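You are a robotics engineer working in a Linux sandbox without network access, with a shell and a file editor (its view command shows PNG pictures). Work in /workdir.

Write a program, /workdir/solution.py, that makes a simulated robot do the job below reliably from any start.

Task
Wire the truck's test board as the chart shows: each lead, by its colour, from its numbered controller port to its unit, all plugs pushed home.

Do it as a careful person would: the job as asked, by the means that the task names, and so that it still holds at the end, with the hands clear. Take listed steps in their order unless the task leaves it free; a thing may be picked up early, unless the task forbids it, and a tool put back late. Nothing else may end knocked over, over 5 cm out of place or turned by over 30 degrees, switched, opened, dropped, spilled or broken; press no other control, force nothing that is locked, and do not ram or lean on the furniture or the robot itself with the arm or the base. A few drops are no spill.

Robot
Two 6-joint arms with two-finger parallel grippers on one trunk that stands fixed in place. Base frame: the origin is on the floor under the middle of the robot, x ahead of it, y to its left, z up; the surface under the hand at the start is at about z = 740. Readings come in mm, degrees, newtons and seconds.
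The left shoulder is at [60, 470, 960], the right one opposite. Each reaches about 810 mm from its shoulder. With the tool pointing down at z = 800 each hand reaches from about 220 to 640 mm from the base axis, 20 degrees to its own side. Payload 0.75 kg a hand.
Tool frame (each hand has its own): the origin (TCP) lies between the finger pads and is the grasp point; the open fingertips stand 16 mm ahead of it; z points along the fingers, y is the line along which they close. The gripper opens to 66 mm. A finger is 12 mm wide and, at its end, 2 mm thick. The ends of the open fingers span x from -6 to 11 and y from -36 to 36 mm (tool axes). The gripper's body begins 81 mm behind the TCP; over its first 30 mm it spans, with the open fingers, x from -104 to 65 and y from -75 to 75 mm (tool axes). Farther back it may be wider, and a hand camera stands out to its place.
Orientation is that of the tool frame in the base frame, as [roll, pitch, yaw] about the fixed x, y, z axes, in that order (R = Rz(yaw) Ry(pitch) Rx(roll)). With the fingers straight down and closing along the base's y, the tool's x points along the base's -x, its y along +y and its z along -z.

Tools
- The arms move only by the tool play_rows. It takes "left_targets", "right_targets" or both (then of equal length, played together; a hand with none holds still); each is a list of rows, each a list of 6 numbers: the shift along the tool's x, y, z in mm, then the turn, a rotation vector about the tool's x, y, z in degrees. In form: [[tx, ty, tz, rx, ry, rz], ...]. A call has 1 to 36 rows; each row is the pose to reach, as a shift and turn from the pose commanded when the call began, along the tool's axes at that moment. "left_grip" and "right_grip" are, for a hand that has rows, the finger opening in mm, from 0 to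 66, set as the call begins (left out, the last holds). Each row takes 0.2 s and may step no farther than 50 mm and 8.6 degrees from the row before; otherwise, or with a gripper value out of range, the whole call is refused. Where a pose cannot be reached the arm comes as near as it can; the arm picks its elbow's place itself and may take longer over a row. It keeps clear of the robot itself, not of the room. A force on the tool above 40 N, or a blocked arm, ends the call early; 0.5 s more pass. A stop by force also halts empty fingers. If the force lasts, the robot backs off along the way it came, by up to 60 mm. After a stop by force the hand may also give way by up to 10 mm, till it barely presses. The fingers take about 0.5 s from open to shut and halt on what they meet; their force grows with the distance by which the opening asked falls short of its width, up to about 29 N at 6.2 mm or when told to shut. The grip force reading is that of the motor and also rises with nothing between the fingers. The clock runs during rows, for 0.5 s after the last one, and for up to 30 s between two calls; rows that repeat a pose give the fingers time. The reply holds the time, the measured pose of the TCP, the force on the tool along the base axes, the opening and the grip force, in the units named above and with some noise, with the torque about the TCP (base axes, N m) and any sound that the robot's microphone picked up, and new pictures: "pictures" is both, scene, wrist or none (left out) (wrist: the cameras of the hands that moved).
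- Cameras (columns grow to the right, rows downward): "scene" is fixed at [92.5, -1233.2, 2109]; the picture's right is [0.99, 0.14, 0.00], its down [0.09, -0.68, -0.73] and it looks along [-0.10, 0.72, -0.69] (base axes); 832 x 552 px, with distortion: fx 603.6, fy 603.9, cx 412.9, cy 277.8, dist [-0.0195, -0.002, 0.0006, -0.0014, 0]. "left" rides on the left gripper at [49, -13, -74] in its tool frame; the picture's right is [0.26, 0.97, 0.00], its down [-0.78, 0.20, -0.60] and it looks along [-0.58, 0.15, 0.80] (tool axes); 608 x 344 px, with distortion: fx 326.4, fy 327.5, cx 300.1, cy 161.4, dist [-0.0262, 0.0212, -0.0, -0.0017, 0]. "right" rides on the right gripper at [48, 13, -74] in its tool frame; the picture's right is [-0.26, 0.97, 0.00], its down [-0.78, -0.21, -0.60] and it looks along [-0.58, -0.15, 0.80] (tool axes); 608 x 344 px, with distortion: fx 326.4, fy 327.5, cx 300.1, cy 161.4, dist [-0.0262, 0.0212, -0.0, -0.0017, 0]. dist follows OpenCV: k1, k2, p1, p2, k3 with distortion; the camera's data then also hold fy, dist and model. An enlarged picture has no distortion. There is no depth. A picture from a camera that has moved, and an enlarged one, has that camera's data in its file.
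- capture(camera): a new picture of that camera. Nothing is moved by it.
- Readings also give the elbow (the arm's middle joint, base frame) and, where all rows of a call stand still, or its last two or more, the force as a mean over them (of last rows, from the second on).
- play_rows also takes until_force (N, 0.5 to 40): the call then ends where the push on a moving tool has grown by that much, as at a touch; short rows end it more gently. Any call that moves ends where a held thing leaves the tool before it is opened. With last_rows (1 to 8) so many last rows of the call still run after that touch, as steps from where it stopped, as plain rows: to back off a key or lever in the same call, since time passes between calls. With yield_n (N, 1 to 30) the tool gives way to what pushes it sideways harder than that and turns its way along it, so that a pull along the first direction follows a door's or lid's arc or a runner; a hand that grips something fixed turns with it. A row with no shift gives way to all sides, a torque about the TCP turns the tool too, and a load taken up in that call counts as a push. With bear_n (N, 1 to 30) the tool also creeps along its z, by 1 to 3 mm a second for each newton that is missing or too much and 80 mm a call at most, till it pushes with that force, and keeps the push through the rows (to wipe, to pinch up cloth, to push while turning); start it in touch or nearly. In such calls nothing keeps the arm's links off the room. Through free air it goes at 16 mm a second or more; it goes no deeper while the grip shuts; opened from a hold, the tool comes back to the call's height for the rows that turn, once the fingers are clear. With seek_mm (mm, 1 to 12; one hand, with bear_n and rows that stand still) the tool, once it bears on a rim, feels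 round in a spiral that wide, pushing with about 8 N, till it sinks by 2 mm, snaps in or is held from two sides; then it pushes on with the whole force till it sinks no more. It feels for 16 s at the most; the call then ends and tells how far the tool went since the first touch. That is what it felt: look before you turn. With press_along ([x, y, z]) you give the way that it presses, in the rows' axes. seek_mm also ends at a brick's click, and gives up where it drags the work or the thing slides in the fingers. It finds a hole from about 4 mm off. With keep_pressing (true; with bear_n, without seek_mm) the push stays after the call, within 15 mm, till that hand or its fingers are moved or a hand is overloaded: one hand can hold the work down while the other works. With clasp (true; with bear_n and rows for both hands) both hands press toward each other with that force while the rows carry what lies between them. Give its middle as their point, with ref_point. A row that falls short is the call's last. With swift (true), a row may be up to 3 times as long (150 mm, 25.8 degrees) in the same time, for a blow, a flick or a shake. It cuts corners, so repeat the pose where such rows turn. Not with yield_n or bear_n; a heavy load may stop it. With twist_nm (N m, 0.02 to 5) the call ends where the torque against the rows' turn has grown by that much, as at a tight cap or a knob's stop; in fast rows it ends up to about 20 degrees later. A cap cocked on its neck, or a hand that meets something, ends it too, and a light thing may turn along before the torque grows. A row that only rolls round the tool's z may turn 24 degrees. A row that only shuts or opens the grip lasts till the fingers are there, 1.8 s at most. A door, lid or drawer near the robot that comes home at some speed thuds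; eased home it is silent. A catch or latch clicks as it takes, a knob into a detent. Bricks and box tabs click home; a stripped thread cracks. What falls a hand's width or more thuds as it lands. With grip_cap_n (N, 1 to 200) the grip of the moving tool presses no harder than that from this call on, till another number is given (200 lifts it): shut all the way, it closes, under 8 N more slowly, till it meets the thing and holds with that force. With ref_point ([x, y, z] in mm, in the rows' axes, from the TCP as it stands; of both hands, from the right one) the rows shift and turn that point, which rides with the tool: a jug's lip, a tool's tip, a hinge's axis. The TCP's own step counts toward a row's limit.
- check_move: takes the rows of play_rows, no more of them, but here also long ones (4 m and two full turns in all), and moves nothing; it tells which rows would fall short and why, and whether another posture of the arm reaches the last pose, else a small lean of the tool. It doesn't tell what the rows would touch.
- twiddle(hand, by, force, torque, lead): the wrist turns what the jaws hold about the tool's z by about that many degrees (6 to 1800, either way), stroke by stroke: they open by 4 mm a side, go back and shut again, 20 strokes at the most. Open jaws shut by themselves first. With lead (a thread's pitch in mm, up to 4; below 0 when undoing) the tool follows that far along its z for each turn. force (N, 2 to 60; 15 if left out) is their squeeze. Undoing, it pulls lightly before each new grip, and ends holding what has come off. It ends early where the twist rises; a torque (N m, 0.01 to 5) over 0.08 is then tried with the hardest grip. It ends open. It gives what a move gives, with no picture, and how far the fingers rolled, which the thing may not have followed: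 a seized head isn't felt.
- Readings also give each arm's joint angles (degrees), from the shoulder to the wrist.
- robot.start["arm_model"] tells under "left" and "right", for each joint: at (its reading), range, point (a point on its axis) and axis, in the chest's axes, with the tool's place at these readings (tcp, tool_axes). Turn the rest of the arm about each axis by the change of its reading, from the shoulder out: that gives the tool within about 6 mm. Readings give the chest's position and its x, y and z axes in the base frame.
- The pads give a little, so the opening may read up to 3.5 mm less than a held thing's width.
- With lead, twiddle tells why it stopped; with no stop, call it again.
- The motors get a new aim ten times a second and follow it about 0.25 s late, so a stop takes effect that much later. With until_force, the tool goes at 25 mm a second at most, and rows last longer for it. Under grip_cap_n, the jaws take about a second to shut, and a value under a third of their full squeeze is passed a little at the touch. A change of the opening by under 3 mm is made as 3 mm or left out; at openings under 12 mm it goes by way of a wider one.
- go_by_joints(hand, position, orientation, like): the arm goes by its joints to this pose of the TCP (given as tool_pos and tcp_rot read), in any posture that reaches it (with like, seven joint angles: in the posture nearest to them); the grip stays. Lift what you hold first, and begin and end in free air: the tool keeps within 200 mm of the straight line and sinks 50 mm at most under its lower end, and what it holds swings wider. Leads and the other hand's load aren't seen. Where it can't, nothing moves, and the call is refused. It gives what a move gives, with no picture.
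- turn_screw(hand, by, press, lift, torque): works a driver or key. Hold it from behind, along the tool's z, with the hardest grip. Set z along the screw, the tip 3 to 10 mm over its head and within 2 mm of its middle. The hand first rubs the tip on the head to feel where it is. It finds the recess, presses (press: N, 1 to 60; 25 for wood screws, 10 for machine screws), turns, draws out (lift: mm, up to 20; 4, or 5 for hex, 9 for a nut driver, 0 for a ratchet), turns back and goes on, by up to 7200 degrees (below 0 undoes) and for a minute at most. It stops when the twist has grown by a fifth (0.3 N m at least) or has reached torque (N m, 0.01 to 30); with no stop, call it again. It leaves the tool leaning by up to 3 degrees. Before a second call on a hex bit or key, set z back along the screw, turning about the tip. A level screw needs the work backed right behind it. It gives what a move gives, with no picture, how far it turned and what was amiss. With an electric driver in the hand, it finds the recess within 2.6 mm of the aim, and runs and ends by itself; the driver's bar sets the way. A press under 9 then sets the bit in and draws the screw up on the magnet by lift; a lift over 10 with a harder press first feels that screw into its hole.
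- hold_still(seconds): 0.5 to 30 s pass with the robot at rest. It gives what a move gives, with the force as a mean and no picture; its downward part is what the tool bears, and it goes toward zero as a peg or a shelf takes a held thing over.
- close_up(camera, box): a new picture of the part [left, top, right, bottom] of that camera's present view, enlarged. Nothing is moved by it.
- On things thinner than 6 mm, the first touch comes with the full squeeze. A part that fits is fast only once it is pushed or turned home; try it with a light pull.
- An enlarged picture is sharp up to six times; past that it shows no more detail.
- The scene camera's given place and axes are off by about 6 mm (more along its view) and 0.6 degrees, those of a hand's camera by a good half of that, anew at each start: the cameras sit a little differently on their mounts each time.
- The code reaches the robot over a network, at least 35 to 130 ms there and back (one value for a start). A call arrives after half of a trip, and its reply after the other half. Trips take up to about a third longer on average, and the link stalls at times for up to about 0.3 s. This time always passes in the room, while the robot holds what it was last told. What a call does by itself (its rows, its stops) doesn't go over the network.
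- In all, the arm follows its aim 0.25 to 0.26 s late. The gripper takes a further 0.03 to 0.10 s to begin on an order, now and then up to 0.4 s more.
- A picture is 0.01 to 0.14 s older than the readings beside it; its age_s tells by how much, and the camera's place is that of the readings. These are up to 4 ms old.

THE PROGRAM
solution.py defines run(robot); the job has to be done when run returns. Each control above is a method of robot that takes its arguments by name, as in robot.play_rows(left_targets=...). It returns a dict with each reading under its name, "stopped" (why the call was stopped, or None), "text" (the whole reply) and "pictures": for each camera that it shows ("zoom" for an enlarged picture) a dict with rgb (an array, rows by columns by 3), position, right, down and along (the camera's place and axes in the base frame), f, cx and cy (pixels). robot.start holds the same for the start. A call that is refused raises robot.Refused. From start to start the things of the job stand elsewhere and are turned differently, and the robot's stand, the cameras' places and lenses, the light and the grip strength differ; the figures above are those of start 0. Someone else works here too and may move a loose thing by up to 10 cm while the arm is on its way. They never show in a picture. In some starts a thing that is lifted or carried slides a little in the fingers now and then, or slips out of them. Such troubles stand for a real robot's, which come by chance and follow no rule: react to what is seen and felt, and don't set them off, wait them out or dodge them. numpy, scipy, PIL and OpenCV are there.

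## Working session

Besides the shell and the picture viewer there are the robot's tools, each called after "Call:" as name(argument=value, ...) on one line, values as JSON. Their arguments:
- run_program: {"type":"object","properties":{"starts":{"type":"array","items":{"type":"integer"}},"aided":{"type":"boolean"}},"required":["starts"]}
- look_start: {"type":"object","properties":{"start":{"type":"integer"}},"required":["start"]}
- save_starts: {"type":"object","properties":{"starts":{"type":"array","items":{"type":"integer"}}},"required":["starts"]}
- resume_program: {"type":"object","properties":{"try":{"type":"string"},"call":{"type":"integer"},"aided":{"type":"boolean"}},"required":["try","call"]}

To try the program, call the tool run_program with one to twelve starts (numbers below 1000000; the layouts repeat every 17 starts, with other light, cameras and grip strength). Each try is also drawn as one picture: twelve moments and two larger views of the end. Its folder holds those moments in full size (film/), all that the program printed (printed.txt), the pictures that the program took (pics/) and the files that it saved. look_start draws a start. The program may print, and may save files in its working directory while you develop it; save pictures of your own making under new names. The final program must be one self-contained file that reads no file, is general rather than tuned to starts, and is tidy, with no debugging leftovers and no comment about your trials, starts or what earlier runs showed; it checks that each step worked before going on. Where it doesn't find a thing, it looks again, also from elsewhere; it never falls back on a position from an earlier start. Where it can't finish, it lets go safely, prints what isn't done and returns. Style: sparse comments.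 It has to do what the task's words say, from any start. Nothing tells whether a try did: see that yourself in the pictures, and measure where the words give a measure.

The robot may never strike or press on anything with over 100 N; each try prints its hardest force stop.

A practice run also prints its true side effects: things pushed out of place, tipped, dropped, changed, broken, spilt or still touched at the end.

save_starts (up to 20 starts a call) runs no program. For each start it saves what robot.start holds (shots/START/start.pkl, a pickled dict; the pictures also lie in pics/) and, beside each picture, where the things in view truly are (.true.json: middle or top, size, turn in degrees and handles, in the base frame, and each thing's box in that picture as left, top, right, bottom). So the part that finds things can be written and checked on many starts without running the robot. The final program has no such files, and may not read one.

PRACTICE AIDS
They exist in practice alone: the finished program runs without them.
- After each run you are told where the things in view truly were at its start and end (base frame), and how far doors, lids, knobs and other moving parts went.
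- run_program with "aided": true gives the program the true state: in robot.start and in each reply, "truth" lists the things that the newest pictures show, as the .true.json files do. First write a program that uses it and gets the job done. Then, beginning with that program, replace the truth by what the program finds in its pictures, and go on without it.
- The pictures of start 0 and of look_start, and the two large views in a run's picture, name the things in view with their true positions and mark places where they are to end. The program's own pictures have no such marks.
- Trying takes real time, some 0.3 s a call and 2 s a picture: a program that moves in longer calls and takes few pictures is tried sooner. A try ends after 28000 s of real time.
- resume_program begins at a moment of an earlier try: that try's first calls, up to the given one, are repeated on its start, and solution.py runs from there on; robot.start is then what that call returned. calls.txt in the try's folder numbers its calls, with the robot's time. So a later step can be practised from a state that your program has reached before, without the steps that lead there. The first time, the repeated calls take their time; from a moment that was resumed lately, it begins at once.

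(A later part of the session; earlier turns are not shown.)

View /workdir/v/a.png

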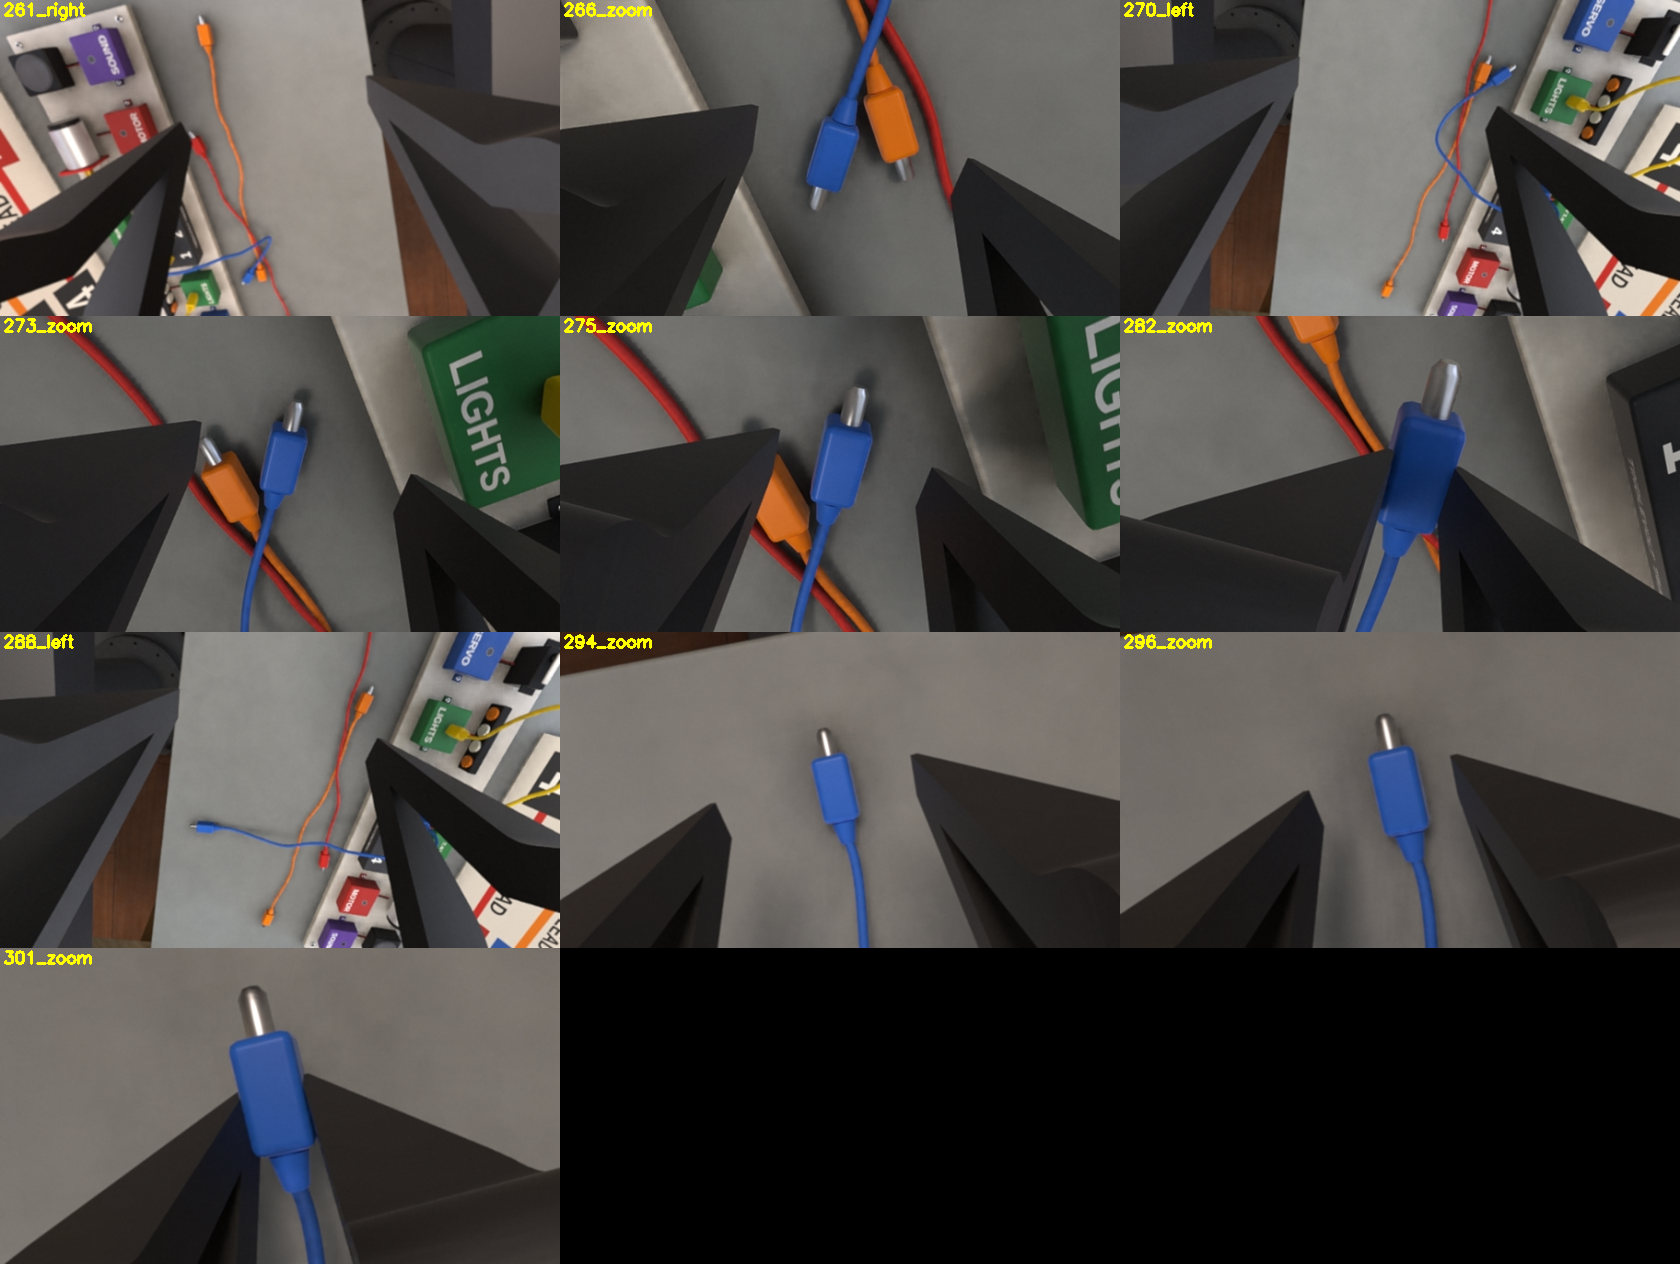

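View /workdir/v/b.png

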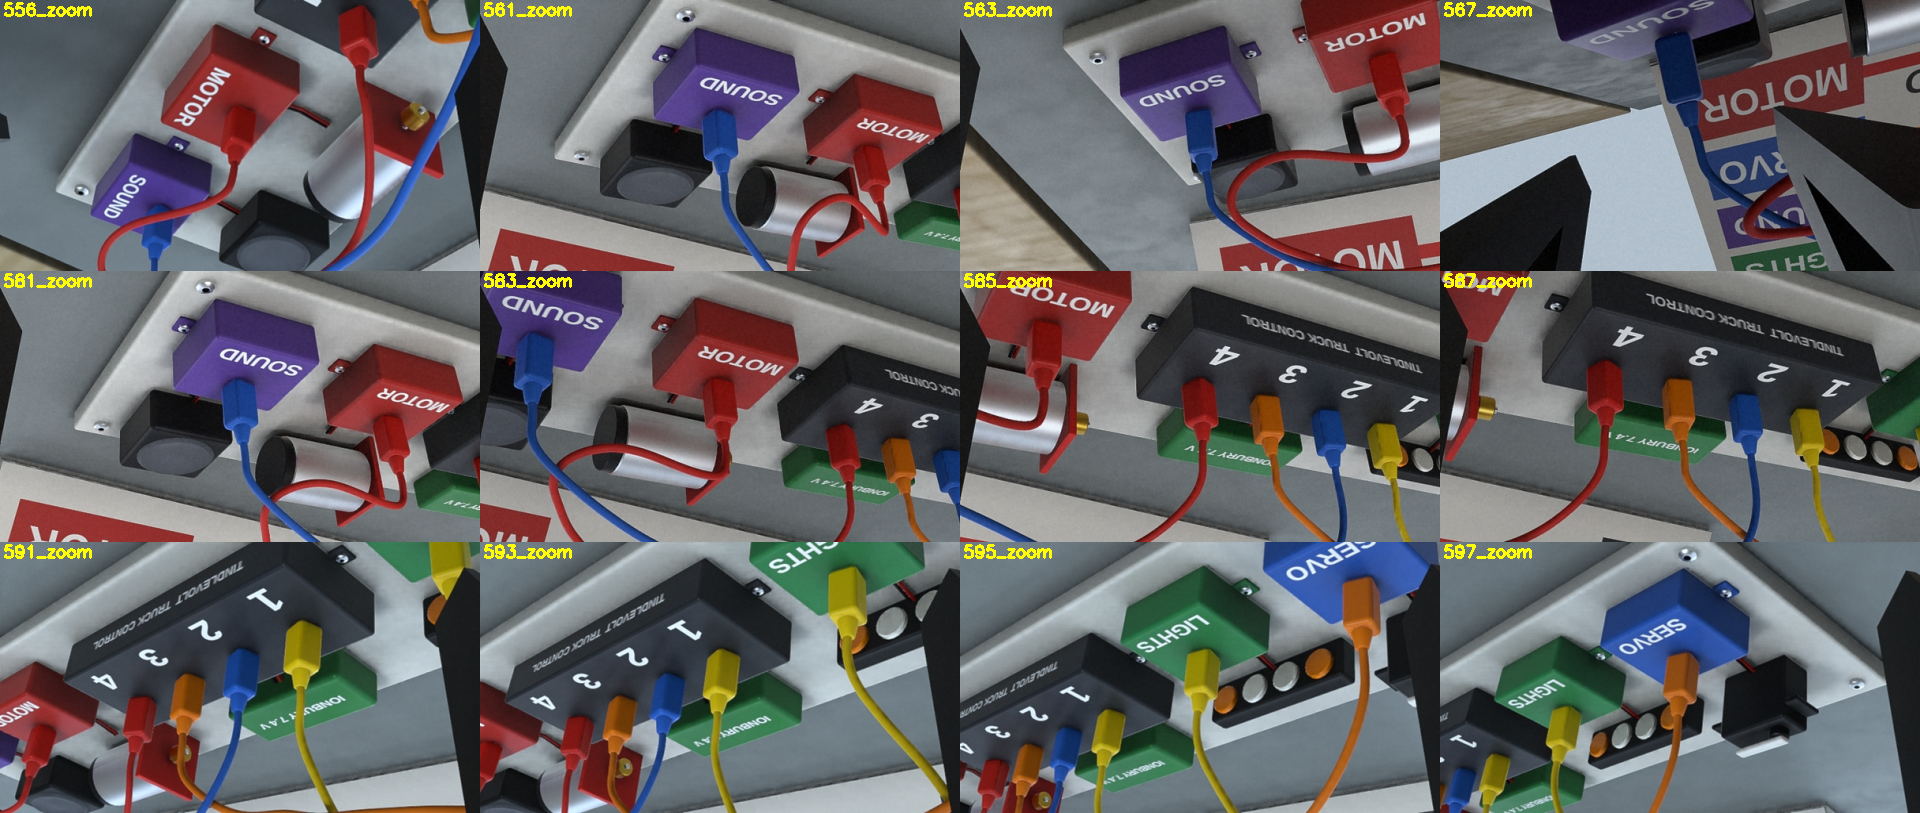

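```bash
cd /workdir && md5sum solution.py runs/061_start226/solution.py && grep -nE "^(import|from) " solution.py; grep -nEi "truth|pickle|imwrite|np\.save|debug|start [0-9]|trial|earlier run" solution.py; grep -nE "(^|[^a-z_])open\(" solution.py; echo checked
```

```text
5051d0fb581976515908bdb7f32c73e4  solution.py
5051d0fb581976515908bdb7f32c73e4  runs/061_start226/solution.py
6:import copy
7:import itertools
8:from collections import namedtuple
10:import cv2
11:import numpy as np
12:from numpy.linalg import inv, norm
checked
```

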